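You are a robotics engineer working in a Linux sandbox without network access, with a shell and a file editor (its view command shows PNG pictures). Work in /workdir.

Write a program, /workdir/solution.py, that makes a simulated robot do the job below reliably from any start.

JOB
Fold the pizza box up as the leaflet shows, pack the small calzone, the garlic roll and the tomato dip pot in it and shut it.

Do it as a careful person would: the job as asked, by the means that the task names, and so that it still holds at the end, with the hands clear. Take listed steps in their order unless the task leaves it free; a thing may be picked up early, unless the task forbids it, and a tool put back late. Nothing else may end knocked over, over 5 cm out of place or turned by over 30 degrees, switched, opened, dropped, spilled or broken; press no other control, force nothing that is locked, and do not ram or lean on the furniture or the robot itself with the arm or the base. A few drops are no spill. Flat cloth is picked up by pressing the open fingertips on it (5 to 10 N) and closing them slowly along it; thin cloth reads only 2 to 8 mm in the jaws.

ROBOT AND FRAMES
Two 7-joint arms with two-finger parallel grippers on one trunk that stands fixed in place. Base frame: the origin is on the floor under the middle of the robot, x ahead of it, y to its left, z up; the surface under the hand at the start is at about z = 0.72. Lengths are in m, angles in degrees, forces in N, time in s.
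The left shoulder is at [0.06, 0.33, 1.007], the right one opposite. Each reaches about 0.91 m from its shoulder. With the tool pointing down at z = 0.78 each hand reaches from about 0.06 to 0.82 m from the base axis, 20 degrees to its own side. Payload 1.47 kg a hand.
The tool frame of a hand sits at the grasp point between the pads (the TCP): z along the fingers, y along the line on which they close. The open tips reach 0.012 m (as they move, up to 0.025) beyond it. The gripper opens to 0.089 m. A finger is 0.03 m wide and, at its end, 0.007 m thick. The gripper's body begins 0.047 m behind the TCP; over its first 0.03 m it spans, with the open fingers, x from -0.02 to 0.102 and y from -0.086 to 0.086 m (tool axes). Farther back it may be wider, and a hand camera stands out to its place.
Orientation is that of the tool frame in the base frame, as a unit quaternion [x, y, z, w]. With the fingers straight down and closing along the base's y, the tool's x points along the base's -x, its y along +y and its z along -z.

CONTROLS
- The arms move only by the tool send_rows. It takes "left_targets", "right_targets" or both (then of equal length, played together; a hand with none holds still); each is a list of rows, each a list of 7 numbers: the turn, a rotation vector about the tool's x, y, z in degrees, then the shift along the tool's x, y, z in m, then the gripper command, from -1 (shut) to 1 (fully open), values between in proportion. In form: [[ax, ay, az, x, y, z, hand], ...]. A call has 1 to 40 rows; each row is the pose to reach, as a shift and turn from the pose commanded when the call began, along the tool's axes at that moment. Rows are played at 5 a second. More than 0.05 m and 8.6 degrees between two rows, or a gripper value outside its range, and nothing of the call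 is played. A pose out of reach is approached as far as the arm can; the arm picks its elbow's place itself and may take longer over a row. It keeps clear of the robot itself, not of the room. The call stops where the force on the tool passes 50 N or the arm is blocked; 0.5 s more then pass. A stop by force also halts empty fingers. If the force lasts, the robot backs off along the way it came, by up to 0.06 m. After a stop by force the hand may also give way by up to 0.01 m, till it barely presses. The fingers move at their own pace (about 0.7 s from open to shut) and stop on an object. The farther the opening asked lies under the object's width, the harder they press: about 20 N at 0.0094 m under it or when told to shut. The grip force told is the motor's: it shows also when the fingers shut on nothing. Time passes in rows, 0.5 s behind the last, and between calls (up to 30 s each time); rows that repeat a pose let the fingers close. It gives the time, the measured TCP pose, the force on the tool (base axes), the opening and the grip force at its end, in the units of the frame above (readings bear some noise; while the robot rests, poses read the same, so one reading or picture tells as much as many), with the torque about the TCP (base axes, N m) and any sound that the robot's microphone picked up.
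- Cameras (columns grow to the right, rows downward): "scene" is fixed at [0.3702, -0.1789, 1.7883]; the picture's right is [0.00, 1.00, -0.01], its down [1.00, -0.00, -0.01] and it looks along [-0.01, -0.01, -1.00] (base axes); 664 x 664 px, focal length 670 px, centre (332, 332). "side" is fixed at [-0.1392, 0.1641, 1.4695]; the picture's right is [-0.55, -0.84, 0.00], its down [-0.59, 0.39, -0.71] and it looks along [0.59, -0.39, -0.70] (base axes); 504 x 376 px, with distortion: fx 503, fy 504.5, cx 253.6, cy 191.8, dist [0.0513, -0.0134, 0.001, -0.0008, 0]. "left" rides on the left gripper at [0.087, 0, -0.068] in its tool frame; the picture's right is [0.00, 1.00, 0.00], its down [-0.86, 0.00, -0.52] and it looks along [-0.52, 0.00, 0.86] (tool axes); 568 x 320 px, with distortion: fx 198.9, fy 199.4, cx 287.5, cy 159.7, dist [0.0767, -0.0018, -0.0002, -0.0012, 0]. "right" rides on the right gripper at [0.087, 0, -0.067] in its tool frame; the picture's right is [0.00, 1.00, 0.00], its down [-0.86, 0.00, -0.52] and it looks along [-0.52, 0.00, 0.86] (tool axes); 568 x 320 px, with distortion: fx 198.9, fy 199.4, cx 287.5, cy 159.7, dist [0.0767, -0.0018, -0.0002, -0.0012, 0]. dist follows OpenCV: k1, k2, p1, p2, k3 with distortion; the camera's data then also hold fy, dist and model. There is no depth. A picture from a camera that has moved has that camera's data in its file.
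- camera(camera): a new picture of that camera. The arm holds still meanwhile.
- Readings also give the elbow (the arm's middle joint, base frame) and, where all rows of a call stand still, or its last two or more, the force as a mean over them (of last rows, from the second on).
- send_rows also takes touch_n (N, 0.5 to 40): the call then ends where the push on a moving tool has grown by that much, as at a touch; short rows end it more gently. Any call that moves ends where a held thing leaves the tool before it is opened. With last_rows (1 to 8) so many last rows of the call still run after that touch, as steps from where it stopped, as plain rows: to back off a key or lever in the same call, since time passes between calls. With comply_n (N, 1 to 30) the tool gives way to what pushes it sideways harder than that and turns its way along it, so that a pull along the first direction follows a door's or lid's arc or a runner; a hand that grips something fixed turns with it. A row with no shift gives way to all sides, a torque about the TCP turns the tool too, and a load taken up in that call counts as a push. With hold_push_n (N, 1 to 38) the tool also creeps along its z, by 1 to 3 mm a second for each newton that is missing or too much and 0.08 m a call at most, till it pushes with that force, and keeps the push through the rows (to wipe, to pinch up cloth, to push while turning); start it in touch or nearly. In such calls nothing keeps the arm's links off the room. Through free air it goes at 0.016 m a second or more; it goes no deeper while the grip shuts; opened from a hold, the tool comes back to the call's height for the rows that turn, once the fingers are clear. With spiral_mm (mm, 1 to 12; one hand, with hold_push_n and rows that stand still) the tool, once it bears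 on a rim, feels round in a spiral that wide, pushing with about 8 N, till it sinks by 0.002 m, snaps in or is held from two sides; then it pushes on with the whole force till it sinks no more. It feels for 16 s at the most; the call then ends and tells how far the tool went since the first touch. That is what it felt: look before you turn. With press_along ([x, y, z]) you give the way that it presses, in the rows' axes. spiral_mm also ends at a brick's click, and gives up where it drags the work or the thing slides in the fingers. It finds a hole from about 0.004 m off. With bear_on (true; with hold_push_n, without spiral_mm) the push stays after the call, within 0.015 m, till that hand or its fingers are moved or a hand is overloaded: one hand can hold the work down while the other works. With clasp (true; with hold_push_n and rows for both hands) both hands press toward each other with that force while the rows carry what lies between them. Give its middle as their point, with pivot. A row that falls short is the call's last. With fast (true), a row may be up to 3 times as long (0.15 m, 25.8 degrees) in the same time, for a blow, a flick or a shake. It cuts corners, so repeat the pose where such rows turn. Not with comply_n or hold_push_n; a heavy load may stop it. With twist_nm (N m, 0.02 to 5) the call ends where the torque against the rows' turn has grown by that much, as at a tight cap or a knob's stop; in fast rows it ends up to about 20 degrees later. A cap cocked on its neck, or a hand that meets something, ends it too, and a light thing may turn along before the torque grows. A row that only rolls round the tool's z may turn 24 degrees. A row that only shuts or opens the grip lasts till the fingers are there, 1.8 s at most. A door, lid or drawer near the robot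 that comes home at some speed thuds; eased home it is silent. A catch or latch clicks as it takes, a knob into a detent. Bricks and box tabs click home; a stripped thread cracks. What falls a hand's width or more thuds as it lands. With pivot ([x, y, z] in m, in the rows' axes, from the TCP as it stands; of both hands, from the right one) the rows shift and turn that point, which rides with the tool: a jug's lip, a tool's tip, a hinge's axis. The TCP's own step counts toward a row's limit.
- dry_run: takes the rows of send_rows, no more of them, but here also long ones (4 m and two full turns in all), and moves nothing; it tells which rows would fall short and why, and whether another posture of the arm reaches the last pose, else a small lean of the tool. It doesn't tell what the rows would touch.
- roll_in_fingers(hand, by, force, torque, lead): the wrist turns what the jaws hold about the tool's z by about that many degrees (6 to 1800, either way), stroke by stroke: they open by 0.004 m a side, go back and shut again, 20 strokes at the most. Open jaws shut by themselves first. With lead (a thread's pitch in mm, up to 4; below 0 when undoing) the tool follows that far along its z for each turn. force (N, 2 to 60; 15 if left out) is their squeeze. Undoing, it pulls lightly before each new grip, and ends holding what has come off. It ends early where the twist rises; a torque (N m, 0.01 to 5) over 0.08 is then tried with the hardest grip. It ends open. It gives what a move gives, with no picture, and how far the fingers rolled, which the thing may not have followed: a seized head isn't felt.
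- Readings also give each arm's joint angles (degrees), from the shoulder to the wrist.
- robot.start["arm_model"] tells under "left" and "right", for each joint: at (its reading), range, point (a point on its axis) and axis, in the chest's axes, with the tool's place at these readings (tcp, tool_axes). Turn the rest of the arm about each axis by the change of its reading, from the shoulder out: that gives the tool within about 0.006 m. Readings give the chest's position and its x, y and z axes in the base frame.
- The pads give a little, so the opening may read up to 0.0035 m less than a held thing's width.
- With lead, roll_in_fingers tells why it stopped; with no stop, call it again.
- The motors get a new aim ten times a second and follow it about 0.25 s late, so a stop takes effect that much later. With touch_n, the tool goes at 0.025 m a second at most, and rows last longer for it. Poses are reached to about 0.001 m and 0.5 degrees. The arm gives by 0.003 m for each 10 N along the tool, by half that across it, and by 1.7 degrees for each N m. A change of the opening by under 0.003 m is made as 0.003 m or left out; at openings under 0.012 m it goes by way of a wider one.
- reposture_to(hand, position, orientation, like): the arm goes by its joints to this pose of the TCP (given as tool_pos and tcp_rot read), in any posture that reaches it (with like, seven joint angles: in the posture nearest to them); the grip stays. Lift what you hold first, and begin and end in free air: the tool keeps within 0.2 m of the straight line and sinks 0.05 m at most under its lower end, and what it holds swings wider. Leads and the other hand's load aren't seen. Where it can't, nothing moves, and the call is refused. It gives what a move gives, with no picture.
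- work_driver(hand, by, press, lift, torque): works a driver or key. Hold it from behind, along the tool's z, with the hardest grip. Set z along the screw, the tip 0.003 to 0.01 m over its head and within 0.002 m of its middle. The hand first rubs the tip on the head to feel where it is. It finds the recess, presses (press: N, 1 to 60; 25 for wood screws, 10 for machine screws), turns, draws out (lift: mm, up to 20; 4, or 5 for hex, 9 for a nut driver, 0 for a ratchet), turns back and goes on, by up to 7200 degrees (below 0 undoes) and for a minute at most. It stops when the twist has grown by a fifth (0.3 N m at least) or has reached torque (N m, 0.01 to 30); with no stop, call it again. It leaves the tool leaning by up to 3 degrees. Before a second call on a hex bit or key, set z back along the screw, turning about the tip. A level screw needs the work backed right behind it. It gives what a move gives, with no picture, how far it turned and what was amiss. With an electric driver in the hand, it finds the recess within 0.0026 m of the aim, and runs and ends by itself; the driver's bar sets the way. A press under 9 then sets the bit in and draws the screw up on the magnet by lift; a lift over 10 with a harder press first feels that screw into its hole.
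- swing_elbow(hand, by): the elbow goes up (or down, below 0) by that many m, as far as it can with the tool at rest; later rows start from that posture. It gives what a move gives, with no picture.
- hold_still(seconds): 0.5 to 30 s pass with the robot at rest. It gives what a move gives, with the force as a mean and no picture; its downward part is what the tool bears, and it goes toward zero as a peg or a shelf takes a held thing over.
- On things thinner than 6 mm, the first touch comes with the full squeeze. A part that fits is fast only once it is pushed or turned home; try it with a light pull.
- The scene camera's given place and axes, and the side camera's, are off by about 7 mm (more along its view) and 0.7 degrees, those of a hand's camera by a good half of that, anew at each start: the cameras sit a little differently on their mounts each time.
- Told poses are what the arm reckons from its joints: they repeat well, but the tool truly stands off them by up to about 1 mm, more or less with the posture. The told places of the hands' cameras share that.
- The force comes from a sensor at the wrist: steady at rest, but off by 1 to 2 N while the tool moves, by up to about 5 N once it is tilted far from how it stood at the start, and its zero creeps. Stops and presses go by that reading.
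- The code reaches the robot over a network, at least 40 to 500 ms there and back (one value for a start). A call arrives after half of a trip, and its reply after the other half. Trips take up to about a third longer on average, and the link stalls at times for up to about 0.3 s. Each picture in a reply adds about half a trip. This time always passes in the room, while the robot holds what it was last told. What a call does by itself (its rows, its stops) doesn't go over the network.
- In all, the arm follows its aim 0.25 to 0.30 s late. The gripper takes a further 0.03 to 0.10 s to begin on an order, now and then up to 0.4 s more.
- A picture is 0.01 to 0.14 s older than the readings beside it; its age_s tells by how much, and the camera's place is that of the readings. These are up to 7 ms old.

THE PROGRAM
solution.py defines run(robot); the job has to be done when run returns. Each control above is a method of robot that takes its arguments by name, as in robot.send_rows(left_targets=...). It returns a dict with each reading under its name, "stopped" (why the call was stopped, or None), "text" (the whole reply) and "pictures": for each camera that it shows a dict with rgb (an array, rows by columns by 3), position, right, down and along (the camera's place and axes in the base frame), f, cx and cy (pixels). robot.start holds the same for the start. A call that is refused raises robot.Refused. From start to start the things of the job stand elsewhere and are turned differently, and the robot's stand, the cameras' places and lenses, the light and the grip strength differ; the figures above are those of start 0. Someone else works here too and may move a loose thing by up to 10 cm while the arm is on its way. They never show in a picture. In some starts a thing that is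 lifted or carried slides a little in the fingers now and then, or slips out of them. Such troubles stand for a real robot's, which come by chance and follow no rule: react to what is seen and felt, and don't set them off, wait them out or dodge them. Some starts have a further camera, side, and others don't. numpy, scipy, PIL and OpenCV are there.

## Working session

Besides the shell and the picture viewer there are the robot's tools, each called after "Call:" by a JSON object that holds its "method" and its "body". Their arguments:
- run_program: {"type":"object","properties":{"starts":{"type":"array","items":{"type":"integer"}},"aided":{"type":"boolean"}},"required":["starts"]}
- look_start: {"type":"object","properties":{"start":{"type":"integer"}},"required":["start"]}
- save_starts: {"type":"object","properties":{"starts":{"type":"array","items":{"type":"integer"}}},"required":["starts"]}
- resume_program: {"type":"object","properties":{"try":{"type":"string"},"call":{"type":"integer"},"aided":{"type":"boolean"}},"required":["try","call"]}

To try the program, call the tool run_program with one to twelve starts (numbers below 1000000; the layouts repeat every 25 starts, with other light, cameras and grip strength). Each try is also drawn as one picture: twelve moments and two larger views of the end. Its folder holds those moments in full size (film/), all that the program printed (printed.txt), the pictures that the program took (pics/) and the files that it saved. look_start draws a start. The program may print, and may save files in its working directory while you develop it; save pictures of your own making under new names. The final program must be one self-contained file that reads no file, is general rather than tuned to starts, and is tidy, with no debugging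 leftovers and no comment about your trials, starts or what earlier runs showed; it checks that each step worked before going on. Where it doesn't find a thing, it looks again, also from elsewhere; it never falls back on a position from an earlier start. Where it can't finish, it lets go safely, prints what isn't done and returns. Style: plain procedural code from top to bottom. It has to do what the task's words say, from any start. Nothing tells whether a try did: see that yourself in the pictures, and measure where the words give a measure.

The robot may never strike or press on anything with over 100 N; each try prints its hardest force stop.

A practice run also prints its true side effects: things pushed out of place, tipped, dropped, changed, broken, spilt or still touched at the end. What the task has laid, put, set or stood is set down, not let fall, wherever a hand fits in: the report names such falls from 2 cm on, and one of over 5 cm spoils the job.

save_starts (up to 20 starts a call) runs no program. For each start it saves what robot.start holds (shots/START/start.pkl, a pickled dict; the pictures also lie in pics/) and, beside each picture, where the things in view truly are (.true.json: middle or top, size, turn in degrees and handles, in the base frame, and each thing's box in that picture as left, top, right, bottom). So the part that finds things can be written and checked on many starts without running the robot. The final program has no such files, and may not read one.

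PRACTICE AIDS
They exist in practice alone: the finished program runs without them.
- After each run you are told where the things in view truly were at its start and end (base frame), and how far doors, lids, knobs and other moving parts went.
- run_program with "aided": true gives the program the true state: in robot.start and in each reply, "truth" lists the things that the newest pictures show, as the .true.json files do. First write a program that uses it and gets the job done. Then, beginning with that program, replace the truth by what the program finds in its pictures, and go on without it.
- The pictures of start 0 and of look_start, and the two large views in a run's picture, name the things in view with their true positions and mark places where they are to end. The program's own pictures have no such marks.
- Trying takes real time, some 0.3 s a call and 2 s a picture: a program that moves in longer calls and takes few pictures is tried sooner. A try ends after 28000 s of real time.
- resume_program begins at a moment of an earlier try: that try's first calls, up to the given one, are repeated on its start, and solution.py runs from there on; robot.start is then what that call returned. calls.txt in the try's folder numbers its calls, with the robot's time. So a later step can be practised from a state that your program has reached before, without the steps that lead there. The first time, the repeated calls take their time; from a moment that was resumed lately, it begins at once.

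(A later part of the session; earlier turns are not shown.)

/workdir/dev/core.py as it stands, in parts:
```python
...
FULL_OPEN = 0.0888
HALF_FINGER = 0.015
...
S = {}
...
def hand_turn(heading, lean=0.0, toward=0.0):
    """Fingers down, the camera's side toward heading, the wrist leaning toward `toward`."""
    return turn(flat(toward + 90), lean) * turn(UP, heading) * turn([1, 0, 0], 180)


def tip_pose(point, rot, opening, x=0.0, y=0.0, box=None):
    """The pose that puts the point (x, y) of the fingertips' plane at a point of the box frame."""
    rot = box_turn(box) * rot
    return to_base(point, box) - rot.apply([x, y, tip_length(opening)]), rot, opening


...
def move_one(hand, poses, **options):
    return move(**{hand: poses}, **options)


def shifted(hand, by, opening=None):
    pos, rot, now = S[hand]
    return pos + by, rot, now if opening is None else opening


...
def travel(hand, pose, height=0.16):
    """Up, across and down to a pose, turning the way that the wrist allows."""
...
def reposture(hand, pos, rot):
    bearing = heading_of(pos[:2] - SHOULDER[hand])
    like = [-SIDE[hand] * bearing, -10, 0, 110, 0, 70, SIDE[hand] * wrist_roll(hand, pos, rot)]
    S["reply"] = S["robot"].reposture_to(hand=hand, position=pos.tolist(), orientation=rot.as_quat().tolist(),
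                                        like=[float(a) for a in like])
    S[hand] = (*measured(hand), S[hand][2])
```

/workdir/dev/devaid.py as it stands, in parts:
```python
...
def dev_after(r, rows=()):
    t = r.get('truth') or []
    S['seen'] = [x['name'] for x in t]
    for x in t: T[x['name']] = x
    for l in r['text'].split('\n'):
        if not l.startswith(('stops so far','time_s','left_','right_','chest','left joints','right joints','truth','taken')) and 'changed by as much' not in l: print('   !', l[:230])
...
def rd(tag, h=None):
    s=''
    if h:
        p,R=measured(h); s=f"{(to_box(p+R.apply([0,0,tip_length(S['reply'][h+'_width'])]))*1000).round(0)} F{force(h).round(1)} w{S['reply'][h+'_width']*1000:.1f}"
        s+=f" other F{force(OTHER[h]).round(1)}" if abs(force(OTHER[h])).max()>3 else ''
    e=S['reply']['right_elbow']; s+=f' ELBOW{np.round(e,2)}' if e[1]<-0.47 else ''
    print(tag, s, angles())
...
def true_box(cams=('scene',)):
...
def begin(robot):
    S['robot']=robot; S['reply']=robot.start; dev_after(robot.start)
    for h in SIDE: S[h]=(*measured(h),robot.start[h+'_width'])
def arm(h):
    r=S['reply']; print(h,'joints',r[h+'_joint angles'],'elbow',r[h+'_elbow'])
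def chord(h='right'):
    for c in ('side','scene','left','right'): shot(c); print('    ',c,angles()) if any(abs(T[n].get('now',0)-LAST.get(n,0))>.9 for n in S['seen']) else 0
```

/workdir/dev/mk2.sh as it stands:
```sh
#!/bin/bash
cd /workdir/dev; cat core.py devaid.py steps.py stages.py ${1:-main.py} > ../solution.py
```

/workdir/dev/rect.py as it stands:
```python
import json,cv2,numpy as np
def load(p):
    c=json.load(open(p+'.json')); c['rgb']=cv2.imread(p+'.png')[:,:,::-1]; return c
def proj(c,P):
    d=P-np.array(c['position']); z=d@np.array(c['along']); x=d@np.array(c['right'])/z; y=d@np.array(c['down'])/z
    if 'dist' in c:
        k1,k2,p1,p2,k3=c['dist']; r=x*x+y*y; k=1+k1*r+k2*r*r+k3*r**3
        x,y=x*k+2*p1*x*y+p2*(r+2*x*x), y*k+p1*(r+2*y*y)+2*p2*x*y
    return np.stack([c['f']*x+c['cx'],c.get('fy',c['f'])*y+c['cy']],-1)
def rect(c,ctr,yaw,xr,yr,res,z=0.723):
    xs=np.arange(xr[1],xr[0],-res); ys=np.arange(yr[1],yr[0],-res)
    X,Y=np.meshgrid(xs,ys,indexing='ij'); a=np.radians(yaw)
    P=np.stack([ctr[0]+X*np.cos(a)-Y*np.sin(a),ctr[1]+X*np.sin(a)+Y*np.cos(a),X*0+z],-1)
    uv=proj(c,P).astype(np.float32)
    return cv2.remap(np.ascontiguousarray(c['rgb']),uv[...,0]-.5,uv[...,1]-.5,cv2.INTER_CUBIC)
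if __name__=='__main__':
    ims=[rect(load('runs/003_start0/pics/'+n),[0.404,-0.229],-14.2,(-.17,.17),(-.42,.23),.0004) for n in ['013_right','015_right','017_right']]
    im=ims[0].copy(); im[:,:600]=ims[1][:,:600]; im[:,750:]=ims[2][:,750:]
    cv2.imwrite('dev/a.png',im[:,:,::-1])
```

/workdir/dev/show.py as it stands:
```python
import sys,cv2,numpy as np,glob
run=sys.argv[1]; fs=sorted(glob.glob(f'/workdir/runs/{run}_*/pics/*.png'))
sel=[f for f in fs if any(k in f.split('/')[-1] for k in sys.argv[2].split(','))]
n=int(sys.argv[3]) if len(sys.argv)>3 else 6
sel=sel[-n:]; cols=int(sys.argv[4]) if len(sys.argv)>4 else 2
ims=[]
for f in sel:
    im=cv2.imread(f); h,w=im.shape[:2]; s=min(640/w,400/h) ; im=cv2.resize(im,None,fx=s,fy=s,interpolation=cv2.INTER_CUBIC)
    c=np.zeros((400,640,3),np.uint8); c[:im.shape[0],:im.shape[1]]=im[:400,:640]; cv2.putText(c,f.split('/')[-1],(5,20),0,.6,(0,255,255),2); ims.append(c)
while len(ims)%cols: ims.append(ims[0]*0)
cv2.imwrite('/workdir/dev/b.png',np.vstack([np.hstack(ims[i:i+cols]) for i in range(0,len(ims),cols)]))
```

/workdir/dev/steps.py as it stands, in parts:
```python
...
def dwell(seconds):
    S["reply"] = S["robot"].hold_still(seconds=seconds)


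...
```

View /workdir/dev/b.png

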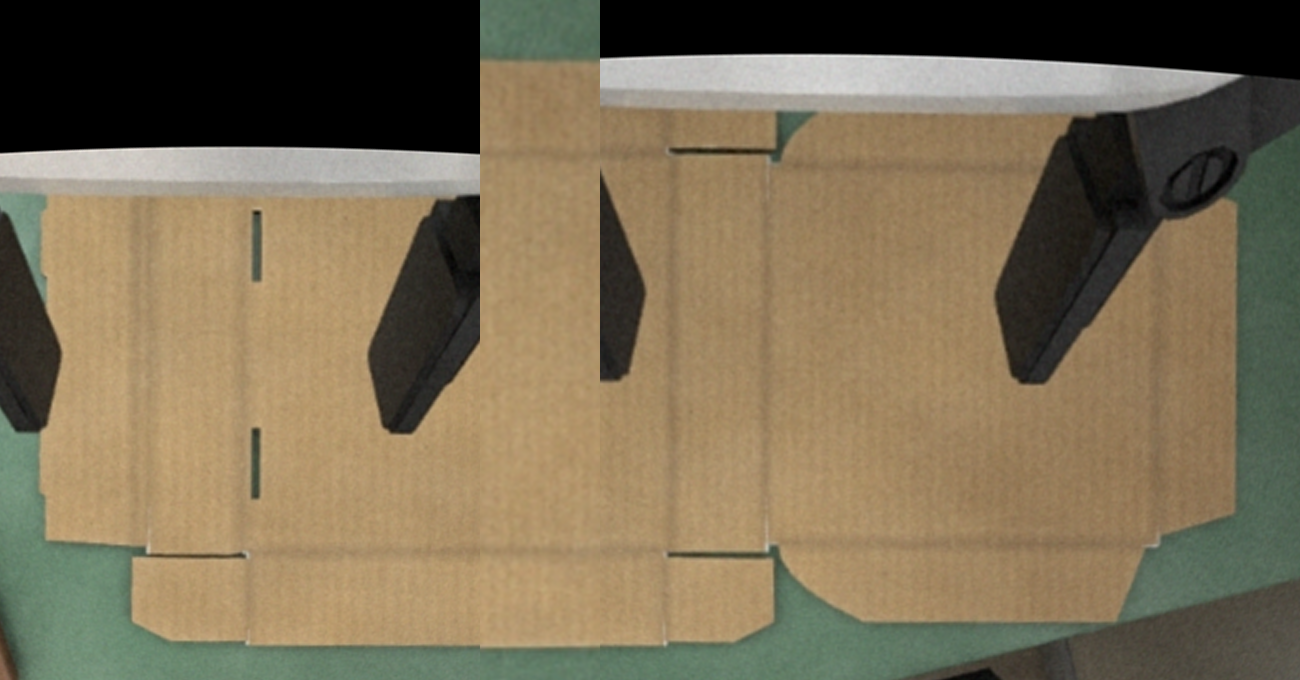

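```bash
cd /workdir/dev
cat > main.py <<'E'

def guide(y,z,lean):
    return tip_pose([0,y,z],hand_turn(90,lean,90),0.0,x=-HALF_FINGER)
def straddle(slope, y=-0.108, lean=22):
    dy,dz=0.08*np.cos(np.radians(lean)),0.08*np.sin(np.radians(lean))
    z=0.051+(dy-0.0015)*np.tan(np.radians(slope))-dz
    return tip_pose([0,y,z],hand_turn(0,lean,-90),0.08,y=0.04)
def run(robot):
    begin(robot); true_box()
    move_one('right',[shifted('right',np.array([0,-0.05,0.03]))],step=0.01); chord()
    move_one('left',[shifted('left',np.array([0,0.06,0.03]))],step=0.01)
    travel('left',guide(0.19,0.09,45),0.14); true_box()
    move_one('left',[guide(0.13,0.04,45),guide(0.109,0.04,45)],step=0.01); rd('stop','left')
    travel('right',straddle(58,-0.135),0.2); true_box(); arm('right')
    for s,y in ((50,-.125),(42,-.118),(34,-.114),(26,-.113),(20,-.113),(15,-.113),(15,-.110),(15,-.107)):
        move_one('right',[straddle(s,y)]*2,step=0.005); rd((s,y),'right'); chord()
    true_box()
    move_one('left',[guide(0.135,0.045,45),guide(0.15,0.054,10)],step=0.01); rd('guide','left'); chord()
    for y in (.125,.115,.105,.098,.093,.090):
        move_one('left',[guide(y,0.054,10)]*2,step=0.003); rd(y,'left'); chord()
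    for a in (12,10,8,6):
        move_one('right',[straddle(a,-.107)]*2,step=0.002); rd(a,'right'); rd('','left'); chord()
    move_one('left',[guide(0.11,0.057,10),guide(0.16,0.08,10)],step=0.005); chord(); true_box()
    for a in (4,2,0,-1):
        move_one('right',[straddle(a,-.107)]*2,step=0.002); rd(a,'right'); chord()
    dwell(5); rd('dwell','right')
    move_one('right',[shifted('right',np.array([0,-.01,0.02])),shifted('right',np.array([0,-.02,0.1]))],step=0.005); rd('off','right'); chord()
    dwell(20); chord(); true_box()
E
./mk2.sh
```

```text
(no output)
```

Call:
{"method": "resume_program", "body": {"try": "044_start0", "call": 352, "aided": true}}

```text
start 0: the program ran to its end; ended at 712 s after 152 calls; force stops 0; side effects: none; picture: runs/046_start0/film.png
truly, at the start (base frame, m): pizza box middle [0.404, -0.229, 0.721], turned 166.0 degrees; small calzone middle [0.524, 0.097, 0.748], turned -84.0 degrees; pizza box inside top [0.404, -0.231, 0.723], turned 166.0 degrees; garlic roll middle [0.405, 0.086, 0.748], turned 96.0 degrees; tomato dip pot middle [0.323, 0.078, 0.748], turned -84.0 degrees; pizza box left side middle [0.526, -0.26, 0.721], turned to 0.0 degrees (shut 90.0, open 0.0); serving board middle [0.44, 0.089, 0.726], turned -84.0 degrees; box leaflet middle [0.797, -0.219, 0.853], turned -76.0 degrees; pizza box left back ear middle [0.494, -0.387, 0.721], turned to 0.0 degrees (shut 90.0, open 0.0); pizza box left front ear middle [0.559, -0.132, 0.721], turned to -0.0 degrees (shut 90.0, open 0.0); pizza box inner wall middle [0.45, -0.05, 0.721], turned to 0.0 degrees (shut 90.0, open 0.0); pizza box back wall middle [0.372, -0.356, 0.721], turned to 0.0 degrees (shut 90.0, open 0.0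); pizza box wall top middle [0.444, -0.076, 0.721], turned to -0.0 degrees (shut 90.0, open 0.0); pizza box front wall middle [0.437, -0.103, 0.721], turned to -0.0 degrees (shut 90.0, open 0.0); pizza box right front ear middle [0.316, -0.07, 0.721], turned to -0.0 degrees (shut 90.0, open 0.0); pizza box left lid wing middle [0.453, -0.51, 0.721], turned to 0.0 degrees (shut 90.0, open 0.0)
truly, at the end (base frame, m): small calzone middle [0.524, 0.097, 0.748], turned -85.0 degrees; pizza box inside top [0.424, -0.084, 0.723], turned 178.0 degrees; garlic roll middle [0.399, 0.09, 0.748], turned 97.0 degrees; tomato dip pot middle [0.323, 0.079, 0.748], turned -85.0 degrees; pizza box wall top middle [0.428, 0.021, 0.77], turned to 82.1 degrees (shut 90.0, open 0.0); serving board middle [0.44, 0.09, 0.726], turned -85.0 degrees; pizza box front wall middle [0.428, 0.024, 0.746], turned to 89.5 degrees (shut 90.0, open 0.0); pizza box inner wall middle [0.427, 0.017, 0.747], turned to 96.9 degrees (shut 90.0, open 0.0); pizza box lid flap middle [0.427, 0.013, 0.751], turned to 87.2 degrees (shut 90.0, open 0.0); pizza box back wall middle [0.421, -0.19, 0.746], turned to 87.4 degrees (shut 90.0, open 0.0); pizza box left front ear middle [0.5, 0.019, 0.745], turned to 89.6 degrees (shut 90.0, open 0.0); pizza box lid middle [0.424, -0.09, 0.77], turned to 92.3 degrees (shut 90.0, open 0.0); pizza box left back ear middle [0.496, -0.188, 0.745], turned to 89.4 degrees (shut 90.0, open 0.0); pizza box left lid wing middle [0.519, -0.089, 0.751], turned to 95.8 degrees (shut 90.0, open 0.0); pizza box right lid wing middle [0.329, -0.083, 0.751], turned to 93.6 degrees (shut 90.0, open 0.0); pizza box left side middle [0.526, -0.085, 0.746], turned to 90.1 degrees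 (shut 90.0, open 0.0)
truly, parts that move: pizza box left side turns from 90 (shut) to 0 (open) degrees: 0 at the start, 0 to 90.2 on the way, 90.1 at the end; pizza box left back ear turns from 90 (shut) to 0 (open) degrees: 0 at the start, 0 to 90 on the way, 89.4 at the end; pizza box left front ear turns from 90 (shut) to 0 (open) degrees: -0 at the start, -0 to 89.6 on the way, 89.6 at the end; pizza box inner wall turns from 90 (shut) to 0 (open) degrees: 0 at the start, 0 to 97.1 on the way, 96.9 at the end; pizza box back wall turns from 90 (shut) to 0 (open) degrees: 0 at the start, 0 to 91.3 on the way, 87.4 at the end; pizza box wall top turns from 90 (shut) to 0 (open) degrees: -0 at the start, -0 to 82.1 on the way, 82.1 at the end; pizza box front wall turns from 90 (shut) to 0 (open) degrees: -0 at the start, -0 to 90.5 on the way, 89.5 at the end; pizza box right front ear turns from 90 (shut) to 0 (open) degrees: -0 at the start, -0 to -0 on the way, -0 at the end
 lid=24 Rbackear=89
box [ 0.431 -0.087 -0.268] backwall=58 lid=23
stop [ -1. 120.  28.] F[-2.2 -0.5  0. ] w0.0 
box [ 0.424 -0.087 -2.151] backwall=83 lid=33
right joints [75.8, -22.7, -64.1, 145.5, 2.3, 39.9, 11.3] elbow [0.083, -0.4309, 1.286]
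(50, -0.125) [  0. -88. 122.] F[-0.5 -0.1  1. ] w79.9 backwall=90 lid=35
     side Lside=90
(42, -0.118) [  1. -81. 102.] F[-0.3 -0.   2.3] w80.5 Lbackear=90 lid=44 Rbackear=90
(34, -0.114) [  1. -77.  85.] F[-0.5 -0.   2.1] w80.5 lid=54
(26, -0.113) [  0. -76.  72.] F[-0.5  0.2  2.2] w80.5 lid=62
(20, -0.113) [  0. -76.  62.] F[-0.3  0.5  2.1] w80.5 lid=68
(15, -0.113) [  1. -75.  55.] F[-0.   0.5  1.8] w80.5 lid=74
(15, -0.11) [  0. -72.  55.] F[-1.1 -0.1  1.6] w80.5 
(15, -0.107) [  1. -70.  55.] F[-0.3 -0.4  1.5] w80.5 lid=74
box [ 0.424 -0.086 -2.068] 
guide [ -1. 165.  51.] F[-0.4  0.6  0.2] w0.0 
0.125 [ -0. 140.  50.] F[-0.4  0.1  0.2] w0.0 
0.115 [ -1. 130.  51.] F[-0.9  0.7  0.1] w0.0 
0.105 [ -0. 120.  50.] F[-0.2  2.8 -0.1] w0.0 other F[-1.9 -1.9  5.9] backwall=89 lidflap=74
0.098 [ -0. 113.  50.] F[-1.3  3.7  0. ] w0.0 other F[-2.3 -2.4  7.1] lidflap=84
0.093 [ -0. 110.  51.] F[-1.5  5.1  0.5] w0.0 other F[-1.8 -2.8  7.1] lidflap=90
0.09 [ -0. 107.  51.] F[-1.4  5.7  1.3] w0.0 other F[-1.7 -3.1  6.9] frontwall=90 lidflap=94
12 [  2. -70.  55.] F[-2.2 -2.9  9.2] w83.2 other F[-0.9  4.8  1. ] backwall=90 lidflap=100
 [  0. 106.  51.] F[-0.9  4.8  1. ] w0.0 other F[-2.2 -2.9  9.2] 
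10 [  2. -70.  52.] F[-2.2 -2.7  8.9] w82.9 other F[-0.8  4.8  0.8] lid=76 lidflap=103
 [  1. 106.  51.] F[-0.8  4.8  0.8] w0.0 other F[-2.2 -2.7  8.9] 
8 [  2. -70.  49.] F[-0.8 -2.6  8.1] w82.9 other F[-0.9  4.8  1.1] lid=78 lidflap=105
 [  1. 106.  51.] F[-0.9  4.8  1.1] w0.0 other F[-0.8 -2.6  8.1] 
6 [  2. -70.  47.] F[-0.5 -2.3  8.6] w82.9 other F[0.3 3.4 0.9] frontwall=90 lid=80 lidflap=106
 [  0. 106.  51.] F[0.3 3.4 0.9] w0.0 other F[-0.5 -2.3  8.6] 
   ! stopped in row 5 (right hand): the held thing left the tool; the commanded pose is now the measured one
     side backwall=89 lid=84 lidflap=93
box [ 0.424 -0.084 -1.929] 
4 [  1. -70.  43.] F[-1.  -1.2  3.8] w81.3 lid=85
2 [  0. -70.  40.] F[-0.3 -0.7  1.9] w80.5 lid=89 lidflap=90
     side backwall=88
0 [  1. -70.  37.] F[-0.4 -0.6  2.3] w80.5 lid=91 lidflap=88
-1 [  1. -70.  35.] F[-1.  -0.4  2.5] w80.5 lid=92 lidflap=87
     right Lfrontear=90
dwell [  1. -70.  35.] F[-0.9  0.1  2.2] w80.5 
off [  1. -90. 135.] F[-0.9 -0.   0.8] w79.9 
box [ 0.425 -0.082 -1.821]
```

View /workdir/runs/046_start0/film.png

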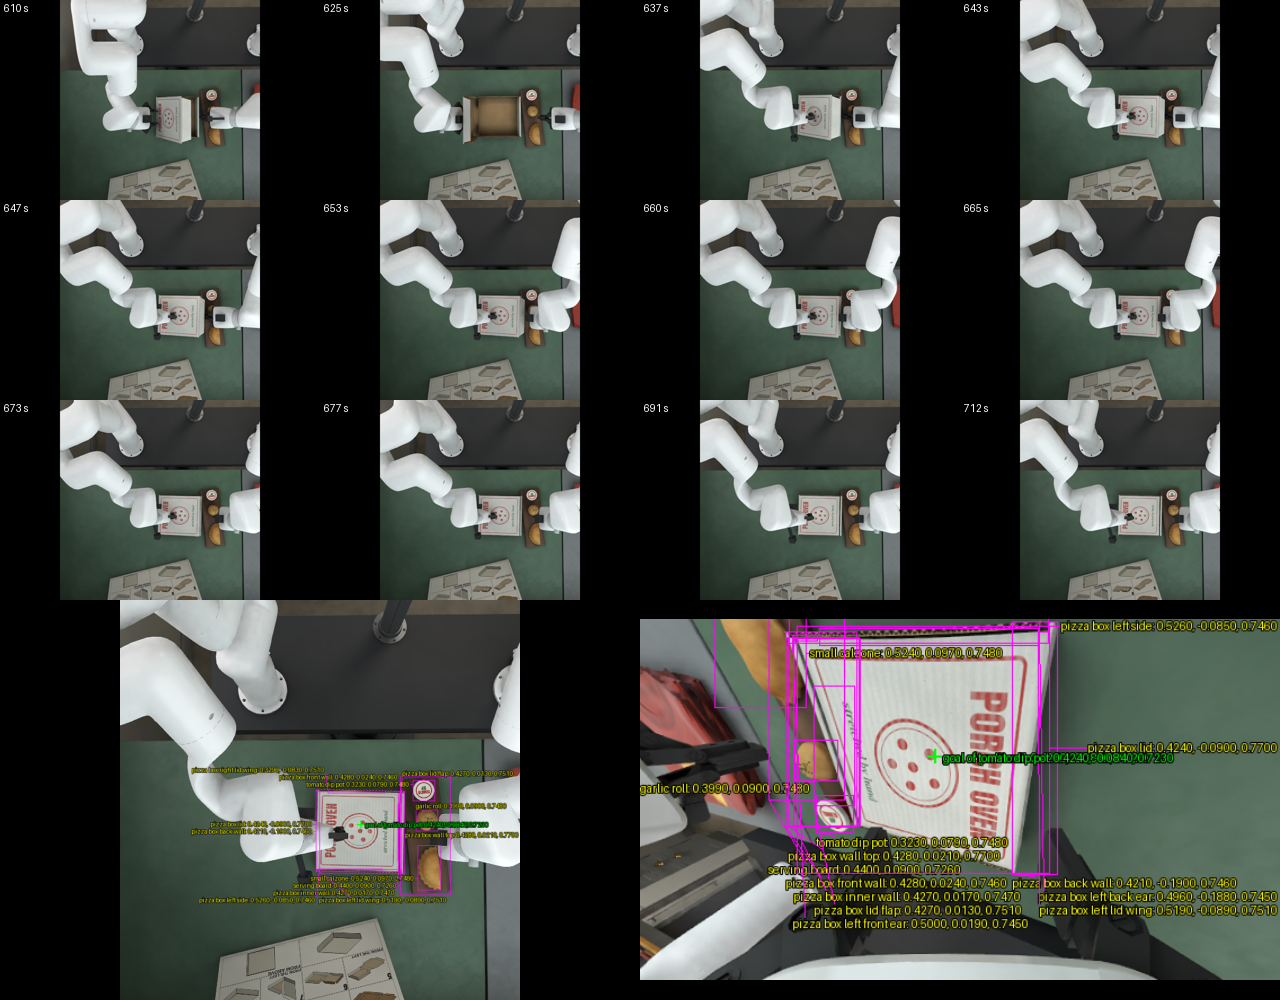

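```bash
cd /workdir; python3 dev/show.py 046 side,left,right,scene 4; head -8 runs/046_start0/printed.txt
```

```text
box [ 0.432 -0.098 -0.178] backwall=91 frontwall=90 innerwall=97 Llidwing=96 lid=47 lidflap=60 Rbackear=109 Rlidwing=94 Rside=90 walltop=82
     side backwall=65 frontwall=90 Lbackear=89 lid=24 Rbackear=89
box [ 0.431 -0.087 -0.268] backwall=58 lid=23
stop [ -1. 120.  28.] F[-2.2 -0.5  0. ] w0.0 
box [ 0.424 -0.087 -2.151] backwall=83 lid=33
right joints [75.8, -22.7, -64.1, 145.5, 2.3, 39.9, 11.3] elbow [0.083, -0.4309, 1.286]
(50, -0.125) [  0. -88. 122.] F[-0.5 -0.1  1. ] w79.9 backwall=90 lid=35
     side Lside=90
```

View /workdir/dev/b.png

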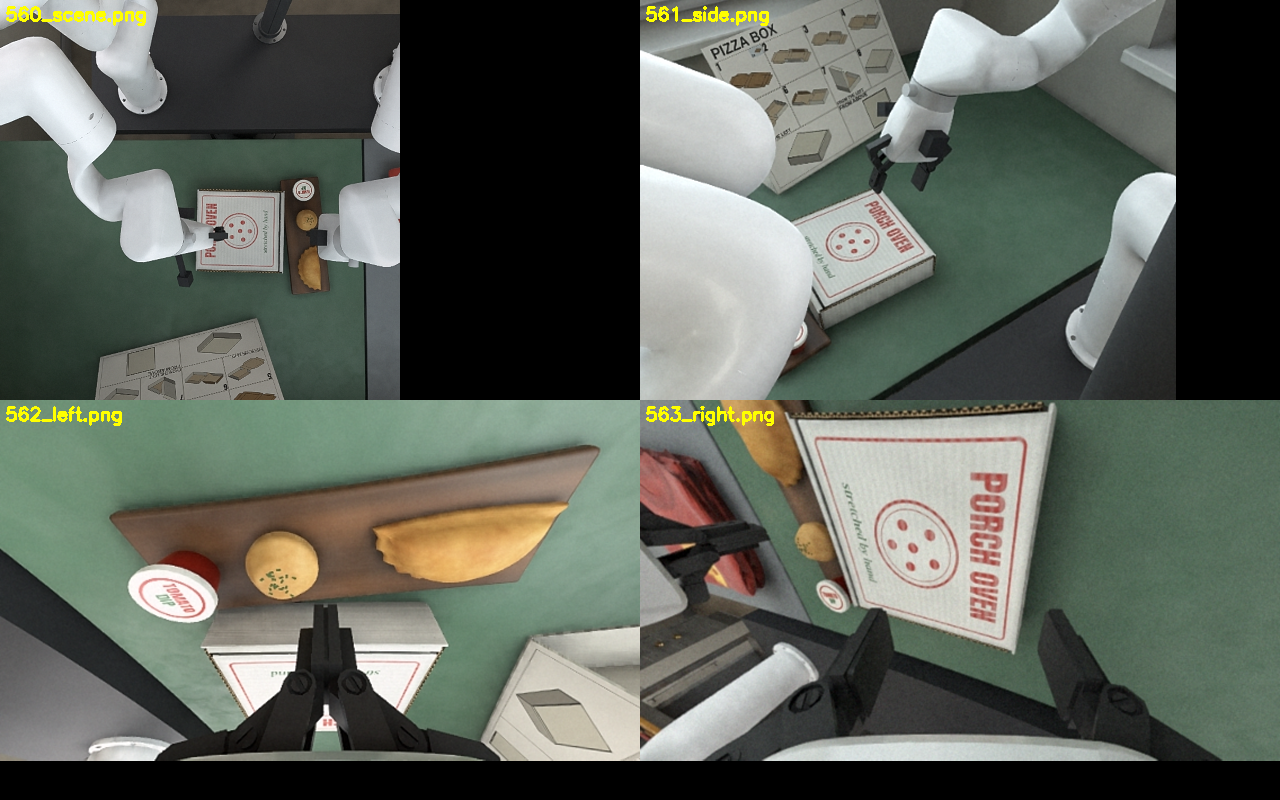

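```bash
cd /workdir/dev
cp main.py tuck_main.py; cat maps.py; cat walls.py; cd ..; python3 - <<'E'
import json,pickle,numpy as np
np.set_printoptions(precision=3,suppress=True,linewidth=200)
for n in range(25):
    th={}
    for c in ('scene','side','left','right'):
        for t in json.load(open(f'shots/{n}/pics/000_{c}.true.json'))['things']: th[t['name']]=t
    c=json.load(open(f'shots/{n}/pics/000_scene.json'))
    L=th.get('box leaflet'); B=th.get('serving board'); P=th['pizza box']
    print(n,'cam',np.array(c['position']),np.array(c['along']).round(2),round(c['f']),'| box',np.array(P['centre'][:2]),round((P['yaw'])%360-180),'| leaf',L and (np.array(L['centre']),round(L['yaw'])),'| board',B and (np.array(B['centre'][:2]),round(B['yaw'])))
print(L,B,th['small calzone'])
E
```

```text
import sys; sys.path.insert(0,'dev')
from rect import *
ims=[]
for s in range(25):
    c=load(f'shots/{s}/pics/000_scene')
    im=rect(c,[0,0],0,(0.0,0.95),(-0.8,0.45),0.004,0.72)[:,:,::-1].copy()
    im=np.clip(im*1.3,0,255).astype(np.uint8)
    P=lambda x,y:(int((0.45-y)/.004),int((0.95-x)/.004))
    for x in (0.2,0.4,0.6): cv2.line(im,P(x,0.45),P(x,-0.8),(255,255,0),1)
    for y in (0,-0.33): cv2.line(im,P(0,y),P(0.95,y),(255,255,0),1)
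    cv2.circle(im,P(0.06,0.33),int(0.71/.004),(0,0,255),1)
    cv2.putText(im,str(s),(5,25),0,.8,(0,0,255),2); ims.append(im)
cv2.imwrite('dev/a.png',np.vstack([np.hstack(ims[i*5:i*5+5]) for i in range(5)]))
import sys; sys.path.insert(0,'/workdir/dev')
from rect import *
ims=[]
for n in [0,1,3,5,8,10,11,13,14,17,20,23]:
  for cam in ('side',):
    c=load(f'/workdir/shots/{n}/pics/000_{cam}')
    res=.003
    im=rect(c,[0,0],0,(0,1.2),(-1.1,.45),res,z=.72).copy()
    for y in np.arange(-1.0,.41,.1):
        u=int((.45-y)/res); cv2.line(im,(u,0),(u,400),(0,255,255) if abs(y+.8)>.01 else (255,0,0),1)
    cv2.putText(im,str(n),(5,25),0,.8,(255,0,0),2); ims.append(im)
cv2.imwrite('/workdir/dev/b.png',np.vstack([np.hstack(ims[i:i+3]) for i in range(0,len(ims),3)])[:,:,::-1])
0 cam [ 0.37  -0.179  1.788] [-0.01 -0.01 -1.  ] 670 | box [ 0.404 -0.229] -14 | leaf (array([ 0.797, -0.219,  0.853]), -76) | board (array([0.44 , 0.089]), -84)
1 cam [ 0.084 -0.405  2.122] [ 0.29  0.24 -0.93] 783 | box [ 0.381 -0.164] 35 | leaf None | board (array([0.451, 0.175]), 90)
2 cam [0.127 0.022 1.771] [ 0.19 -0.09 -0.98] 616 | box [ 0.329 -0.142] -4 | leaf None | board (array([0.419, 0.181]), -73)
3 cam [ 0.516 -0.403  2.161] [-0.03  0.18 -0.98] 799 | box [ 0.468 -0.197] -7 | leaf None | board (array([0.486, 0.145]), -108)
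4 cam [ 0.576 -0.265  1.84 ] [-0.1   0.19 -0.98] 542 | box [ 0.474 -0.188] -3 | leaf None | board (array([0.401, 0.161]), 106)
5 cam [ 0.094 -0.085  1.867] [ 0.19  0.02 -0.98] 654 | box [ 0.377 -0.135] 18 | leaf (array([ 0.696, -0.1  ,  0.853]), -83) | board (array([0.352, 0.223]), -107)
6 cam [0.071 0.032 2.174] [ 0.18 -0.05 -0.98] 912 | box [ 0.343 -0.137] 3 | leaf None | board (array([0.425, 0.227]), -86)
7 cam [ 0.668 -0.178  1.729] [-0.35  0.04 -0.94] 582 | box [ 0.402 -0.208] -17 | leaf None | board (array([0.4  , 0.133]), 106)
8 cam [ 0.514 -0.149  1.817] [-0.07  0.03 -1.  ] 560 | box [ 0.417 -0.244] -4 | leaf None | board (array([0.511, 0.158]), 110)
9 cam [0.151 0.273 2.114] [ 0.14 -0.2  -0.97] 862 | box [ 0.331 -0.115] 2 | leaf (array([ 0.728, -0.174,  0.853]), -106) | board (array([0.381, 0.214]), -77)
10 cam [ 0.721 -0.236  1.725] [-0.32  0.14 -0.94] 585 | box [ 0.458 -0.191] -28 | leaf None | board (array([0.445, 0.167]), 107)
11 cam [ 0.265 -0.113  1.799] [ 0.15  0.16 -0.98] 577 | box [ 0.407 -0.069] 11 | leaf None | board (array([0.468, 0.273]), 78)
12 cam [ 0.204 -0.195  2.083] [ 0.26  0.01 -0.97] 899 | box [ 0.559 -0.191] -19 | leaf None | board (array([0.618, 0.109]), -82)
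13 cam [ 0.857 -0.241  2.11 ] [-0.29  0.04 -0.96] 912 | box [ 0.508 -0.178] 11 | leaf (array([ 0.844, -0.313,  0.853]), -71) | board (array([0.507, 0.133]), 62)
14 cam [ 0.203 -0.117  1.788] [ 0.16 -0.01 -0.99] 646 | box [ 0.354 -0.168] -9 | leaf (array([ 0.785, -0.254,  0.853]), -88) | board (array([0.411, 0.19 ]), -77)
15 cam [0.556 0.178 1.765] [-0.05 -0.15 -0.99] 688 | box [ 0.403 -0.017] 28 | leaf None | board (array([0.559, 0.253]), 95)
16 cam [ 0.388 -0.278  1.757] [ 0.06  0.19 -0.98] 557 | box [ 0.372 -0.083] 5 | leaf None | board (array([0.477, 0.177]), 76)
17 cam [ 0.569 -0.046  1.803] [-0.19 -0.03 -0.98] 586 | box [ 0.382 -0.148] 9 | leaf (array([ 0.742, -0.179,  0.853]), -97) | board (array([0.46 , 0.153]), -108)
18 cam [ 0.036 -0.362  2.148] [ 0.29  0.21 -0.93] 754 | box [ 0.411 -0.223] 5 | leaf None | board (array([0.49 , 0.168]), 51)
19 cam [-0.214  0.168  1.426] [ 0.68 -0.3  -0.67] 751 | box [ 0.435 -0.202] -7 | leaf None | board (array([0.45 , 0.163]), -87)
20 cam [ 0.567 -0.149  1.761] [-0.11  0.19 -0.98] 653 | box [0.485 0.022] -15 | leaf None | board (array([0.488, 0.312]), 80)
21 cam [0.203 0.081 1.734] [ 0.21 -0.12 -0.97] 593 | box [ 0.375 -0.103] 4 | leaf None | board (array([0.474, 0.164]), -98)
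22 cam [ 0.572 -0.11   1.838] [-0.03  0.09 -1.  ] 540 | box [ 0.514 -0.112] 14 | leaf None | board (array([0.546, 0.229]), -72)
23 cam [ 0.176 -0.427  2.123] [ 0.2   0.19 -0.96] 799 | box [ 0.416 -0.182] -12 | leaf None | board (array([0.56 , 0.148]), 72)
24 cam [0.19  0.014 1.764] [ 0.25 -0.14 -0.96] 607 | box [ 0.466 -0.155] -20 | leaf None | board (array([0.545, 0.119]), -105)
None {'name': 'serving board', 'centre': [0.545, 0.119, 0.726], 'size': [0.1, 0.3, 0.012], 'yaw': -105.0, 'tilt': 0, 'foot_top_z': [0.72, 0.732], 'box': [410, 26, 604, 217]} {'name': 'small calzone', 'centre': [0.626, 0.096, 0.748], 'size': [0.054, 0.116, 0.032], 'yaw': -105.0, 'tilt': 0, 'foot_top_z': [0.732, 0.764], 'box': [436, 162, 497, 212]}
```

View /workdir/dev/a.png

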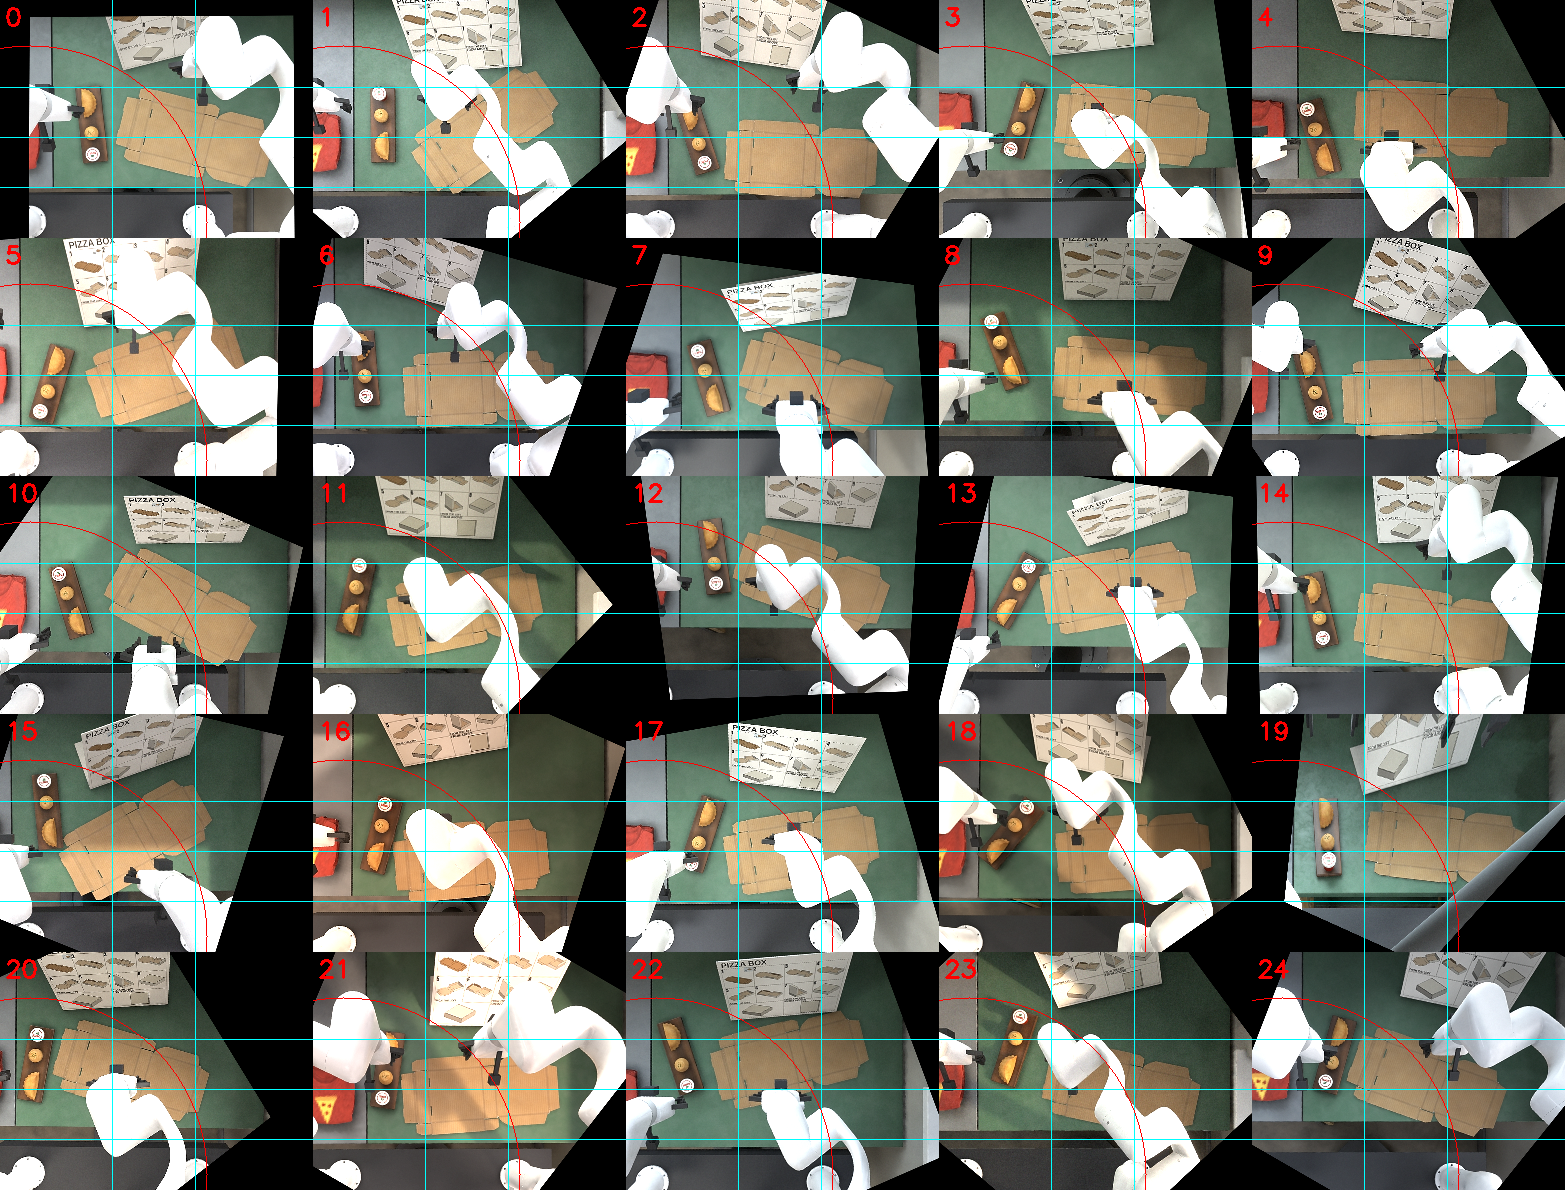

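```bash
cd /workdir; python3 - <<'E'
import json,pickle,numpy as np
np.set_printoptions(precision=3,suppress=True,linewidth=200)
th={}
for n in range(25):
    s=pickle.load(open(f'shots/{n}/start.pkl','rb'))
    print(n,np.array(s['left_tool_pos']).round(2),np.array(s['left_joint angles']).round().astype(int),'|',np.array(s['right_tool_pos']).round(2),np.array(s['right_joint angles']).round().astype(int),np.array(s['right_elbow']).round(2))
for n in (19,4,10,15):
    for c in ('scene','side','left','right'):
        for t in json.load(open(f'shots/{n}/pics/000_{c}.true.json'))['things']:
            if t['name'] not in th: th[t['name']]=t
for k,t in th.items(): print({a:b for a,b in t.items() if a not in('box',)})
print(s.keys()); print(s['arm_model']['right'])
E
```

```text
0 [0.45 0.1  1.04] [  30   -4    0  111    0   74 -149] | [ 0.57 -0.29  1.01] [ 115  -39  -88   99  -40   84 -148] [ 0.18 -0.48  1.23]
1 [0.44 0.23 0.98] [  81  -30  -58  129  -26   70 -144] | [ 0.43 -0.18  1.06] [  84  -27  -49  117  -20   82 -139] [ 0.09 -0.44  1.28]
2 [0.42 0.2  1.01] [  47  -20  -23  128   -8   71 -152] | [ 0.51 -0.2   0.95] [  10    0    6  120    0   61 -164] [ 0.11 -0.32  1.3 ]
3 [0.44 0.15 1.01] [  40  -12  -14  122   -3   70 -152] | [ 0.49 -0.22  1.01] [ 104  -38  -71  116  -36   80 -136] [ 0.15 -0.48  1.25]
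4 [0.44 0.14 1.06] [  42  -11  -15  114   -3   77 -151] | [ 0.43 -0.18  1.05] [  84  -27  -49  119  -21   80 -139] [ 0.09 -0.44  1.28]
5 [0.46 0.33 1.03] [-34 -18  29 123   9  73 171] | [ 0.45 -0.09  1.02] [  27   -4    4  113    0   71 -149] [ 0.09 -0.31  1.3 ]
6 [0.4  0.23 1.05] [  82  -42  -47  125  -30   87 -135] | [ 0.45 -0.09  1.04] [  26   -3    5  109    0   74 -149] [ 0.09 -0.31  1.3 ]
7 [0.43 0.17 1.05] [  40  -15  -14  118   -4   77 -153] | [ 0.42 -0.2   1.03] [  80  -32  -48  124  -23   79 -139] [ 0.08 -0.46  1.27]
8 [0.44 0.15 1.03] [  40  -13  -13  119   -3   73 -152] | [ 0.39 -0.25  1.06] [  74  -42  -42  125  -27   88 -139] [ 0.05 -0.5   1.25]
9 [0.43 0.31 1.05] [  68  -35  -49  122  -26   84 -152] | [ 0.44 -0.15  0.99] [  84  -18  -52  123  -15   68 -142] [ 0.1  -0.39  1.3 ]
10 [0.43 0.17 1.01] [  39  -15  -14  124   -4   70 -153] | [ 0.42 -0.19  1.05] [  81  -31  -48  120  -22   82 -139] [ 0.08 -0.45  1.28]
11 [0.48 0.35 1.03] [ -91   50  114  115  -44   91 -146] | [ 0.39 -0.06  1.05] [  36  -10    4  115    1   76 -141] [ 0.06 -0.33  1.31]
12 [0.43 0.17 1.04] [  40  -15  -14  120   -4   75 -153] | [ 0.44 -0.15  1.01] [  83  -19  -51  122  -16   71 -141] [ 0.09 -0.4   1.29]
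13 [0.43 0.17 1.  ] [  39  -14  -14  126   -4   68 -153] | [ 0.59 -0.31  1.  ] [ 116  -43  -90   96  -43   85 -149] [ 0.2  -0.48  1.22]
14 [0.42 0.2  1.01] [  47  -21  -24  128   -9   71 -152] | [ 0.54 -0.26  0.96] [ -69   19   84  114  -20   66 -156] [ 0.14 -0.4   1.28]
15 [0.45 0.33 1.02] [-55 -27  47 126  20  74 163] | [ 0.39 -0.05  1.05] [  36  -10    4  114    1   76 -140] [ 0.06 -0.33  1.3 ]
16 [0.45 0.21 0.99] [  34  -14  -16  128   -4   66 -160] | [ 0.44 -0.15  0.99] [  84  -17  -52  123  -15   68 -142] [ 0.1  -0.39  1.3 ]
17 [0.42 0.19 1.01] [  38  -17  -15  127   -5   69 -154] | [ 0.47 -0.16  0.97] [  36   -6  -13  122   -1   63 -156] [ 0.09 -0.33  1.3 ]
18 [0.44 0.14 1.  ] [  40   -9  -12  122   -2   67 -151] | [ 0.43 -0.17  1.06] [  84  -26  -49  117  -20   82 -139] [ 0.09 -0.43  1.28]
19 [0.44 0.15 1.02] [  40  -12  -13  122   -3   70 -152] | [ 0.43 -0.16  1.  ] [  83  -22  -52  125  -19   70 -140] [ 0.09 -0.42  1.29]
20 [0.47 0.34 0.97] [-74 -29  64 127  28  69 155] | [ 0.46 -0.06  1.  ] [  29    1    5  111    0   68 -146] [ 0.11 -0.3   1.3 ]
21 [0.43 0.18 1.  ] [  39  -16  -15  127   -4   68 -154] | [ 0.44 -0.13  1.  ] [  53   -9  -24  121   -4   68 -149] [ 0.08 -0.34  1.3 ]
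22 [0.42 0.18 1.02] [  39  -17  -15  124   -5   72 -154] | [ 0.44 -0.15  1.  ] [  84  -18  -52  123  -15   69 -142] [ 0.1  -0.39  1.3 ]
23 [0.43 0.16 1.05] [  40  -14  -14  116   -3   77 -153] | [ 0.43 -0.17  1.01] [  82  -25  -51  124  -20   73 -140] [ 0.09 -0.43  1.29]
24 [0.43 0.16 1.02] [  40  -13  -14  122   -3   71 -153] | [ 0.47 -0.23  0.98] [  79  -20  -58  125  -19   67 -151] [ 0.09 -0.41  1.29]
{'name': 'pizza box', 'centre': [0.435, -0.202, 0.721], 'size': [0.203, 0.213, 0.003], 'yaw': 173.0, 'tilt': 0, 'foot_top_z': [0.72, 0.723]}
{'name': 'small calzone', 'centre': [0.535, 0.168, 0.748], 'size': [0.054, 0.116, 0.032], 'yaw': -87.0, 'tilt': 0, 'foot_top_z': [0.732, 0.764]}
{'name': 'pizza box inside', 'top': [0.435, -0.204, 0.723], 'size': [0.176, 0.176], 'yaw': 173.0}
{'name': 'garlic roll', 'centre': [0.415, 0.161, 0.748], 'size': [0.054, 0.054, 0.033], 'yaw': 93.0, 'tilt': 0, 'foot_top_z': [0.732, 0.765]}
{'name': 'tomato dip pot', 'centre': [0.333, 0.156, 0.748], 'size': [0.053, 0.053, 0.032], 'yaw': -87.0, 'tilt': 0, 'foot_top_z': [0.732, 0.764]}
{'name': 'serving board', 'centre': [0.45, 0.163, 0.726], 'size': [0.1, 0.3, 0.012], 'yaw': -87.0, 'tilt': 0, 'foot_top_z': [0.72, 0.732]}
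{'name': 'pizza box front wall', 'centre': [0.451, -0.072, 0.721], 'moves': 'turns', 'axis': [0.99, -0.12, 0.0], 'pivot': [0.448, -0.096, 0.721], 'now': -0.0, 'shut_open': [90.0, 0.0]}
{'name': 'pizza box wall top', 'centre': [0.455, -0.045, 0.721], 'moves': 'turns', 'axis': [0.99, -0.12, 0.0], 'pivot': [0.454, -0.048, 0.721], 'now': -0.0, 'shut_open': [90.0, 0.0]}
{'name': 'pizza box right side', 'centre': [0.311, -0.187, 0.721], 'moves': 'turns', 'axis': [0.12, 0.99, 0.0], 'pivot': [0.335, -0.19, 0.721], 'now': 0.0, 'shut_open': [90.0, 0.0]}
{'name': 'pizza box left side', 'centre': [0.56, -0.217, 0.721], 'moves': 'turns', 'axis': [-0.12, -0.99, 0.0], 'pivot': [0.536, -0.214, 0.721], 'now': 0.0, 'shut_open': [90.0, 0.0]}
{'name': 'pizza box inner wall', 'centre': [0.458, -0.018, 0.721], 'handles': [[0.46, -0.003, 0.721]], 'moves': 'turns', 'axis': [0.99, -0.12, 0.0], 'pivot': [0.455, -0.042, 0.721], 'now': 0.0, 'shut_open': [90.0, 0.0]}
{'name': 'pizza box right front ear', 'centre': [0.327, -0.055, 0.721], 'handles': [[0.334, -0.033, 0.721]], 'moves': 'turns', 'axis': [0.99, -0.12, 0.0], 'pivot': [0.323, -0.084, 0.721], 'now': -0.0, 'shut_open': [90.0, 0.0]}
{'name': 'pizza box left front ear', 'centre': [0.576, -0.086, 0.721], 'handles': [[0.569, -0.062, 0.721]], 'moves': 'turns', 'axis': [0.99, -0.12, 0.0], 'pivot': [0.573, -0.115, 0.721], 'now': -0.0, 'shut_open': [90.0, 0.0]}
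{'name': 'pizza box back wall', 'centre': [0.42, -0.332, 0.721], 'moves': 'turns', 'axis': [-0.99, 0.12, 0.0], 'pivot': [0.423, -0.308, 0.721], 'now': 0.0, 'shut_open': [90.0, 0.0]}
{'name': 'pizza box right back ear', 'centre': [0.295, -0.316, 0.721], 'handles': [[0.297, -0.337, 0.721]], 'moves': 'turns', 'axis': [-0.99, 0.12, 0.0], 'pivot': [0.298, -0.289, 0.721], 'now': 0.0, 'shut_open': [90.0, 0.0]}
{'name': 'pizza box left back ear', 'centre': [0.544, -0.346, 0.721], 'handles': [[0.532, -0.365, 0.721]], 'moves': 'turns', 'axis': [-0.99, 0.12, 0.0], 'pivot': [0.548, -0.32, 0.721], 'now': 0.0, 'shut_open': [90.0, 0.0]}
{'name': 'folded red t-shirt', 'centre': [0.429, 0.392, 0.751], 'size': [0.215, 0.244, 0.021], 'yaw': -89.0, 'tilt': 0, 'foot_top_z': [0.741, 0.761]}
dict_keys(['stopped', 'text', 'time_s', 'left_tool_pos', 'left_tcp_rot', 'left_ft_force', 'left_ft_torque', 'left_width', 'left_finger_force', 'left_joint angles', 'left_elbow', 'right_tool_pos', 'right_tcp_rot', 'right_ft_force', 'right_ft_torque', 'right_width', 'right_finger_force', 'right_joint angles', 'right_elbow', 'chest position', 'chest axes', 'pictures', 'arm_model'])
{'at': [78.59, -20.21, -58.52, 125.34, -18.72, 66.68, -150.67], 'range': [[-175.0, 175.0], [-116.0, 118.0], [-175.0, 175.0], [-3.0, 181.0], [-175.0, 175.0], [-95.0, 178.0], [-175.0, 175.0]], 'point': [[0.06, -0.33, 0.0], [0.06, -0.33, 0.0], [0.04, -0.4292, 0.275], [0.0889, -0.4129, 0.2844], [0.4006, -0.2662, 0.2164], [0.4006, -0.2662, 0.2164], [0.4669, -0.2289, 0.1194]], 'axis': [[0.0, 0.0, 1.0], [-0.9802, 0.1979, 0.0], [-0.0684, -0.3387, 0.9384], [-0.3535, 0.8878, 0.2947], [0.8006, 0.4501, -0.3955], [-0.4901, 0.8717, -0.0001], [0.0003, 0.0, -1.0]], 'slides': [False, False, False, False, False, False, False], 'tcp': [0.467, -0.2289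, -0.0304], 'tool_axes': [[-1.0, -0.0003, -0.0003], [-0.0003, 1.0, 0.0], [0.0003, 0.0, -1.0]]}
```

```bash
cd /workdir/dev; cat >> devaid.py <<'E'
import pickle
def keep(c, tag=''):
    r=S['robot'].camera(camera=c); dev_after(r); p=dict(r['pictures'][c]); S['n']=S.get('n',0)+1
    p.update(name=c,tag=tag,truth=r.get('truth'),all=dict(T),reply={k:v for k,v in S['reply'].items() if k not in('pictures','text','truth','arm_model')})
    pickle.dump(p,open(f"k{S['n']:03d}_{c}_{tag}.pkl",'wb')); return p
E
cat > main.py <<'E'

def run(robot):
    begin(robot)
    V=lambda x,y: np.array([x,y,1.05])
    reposture('left',V(.36,.30),hand_turn(90)); keep('left')
    reposture('right',V(.50,-.30),hand_turn(0)); keep('right')
    travel('right',(V(.45,-.12),hand_turn(90),FULL_OPEN)); keep('right')
    travel('right',(V(.33,-.28),hand_turn(180),FULL_OPEN)); keep('right'); keep('scene'); keep('side')
    travel('left',(V(.50,.03),hand_turn(0),FULL_OPEN)); keep('left'); arm('left'); arm('right')
E
./mk2.sh
```

```text
(no output)
```

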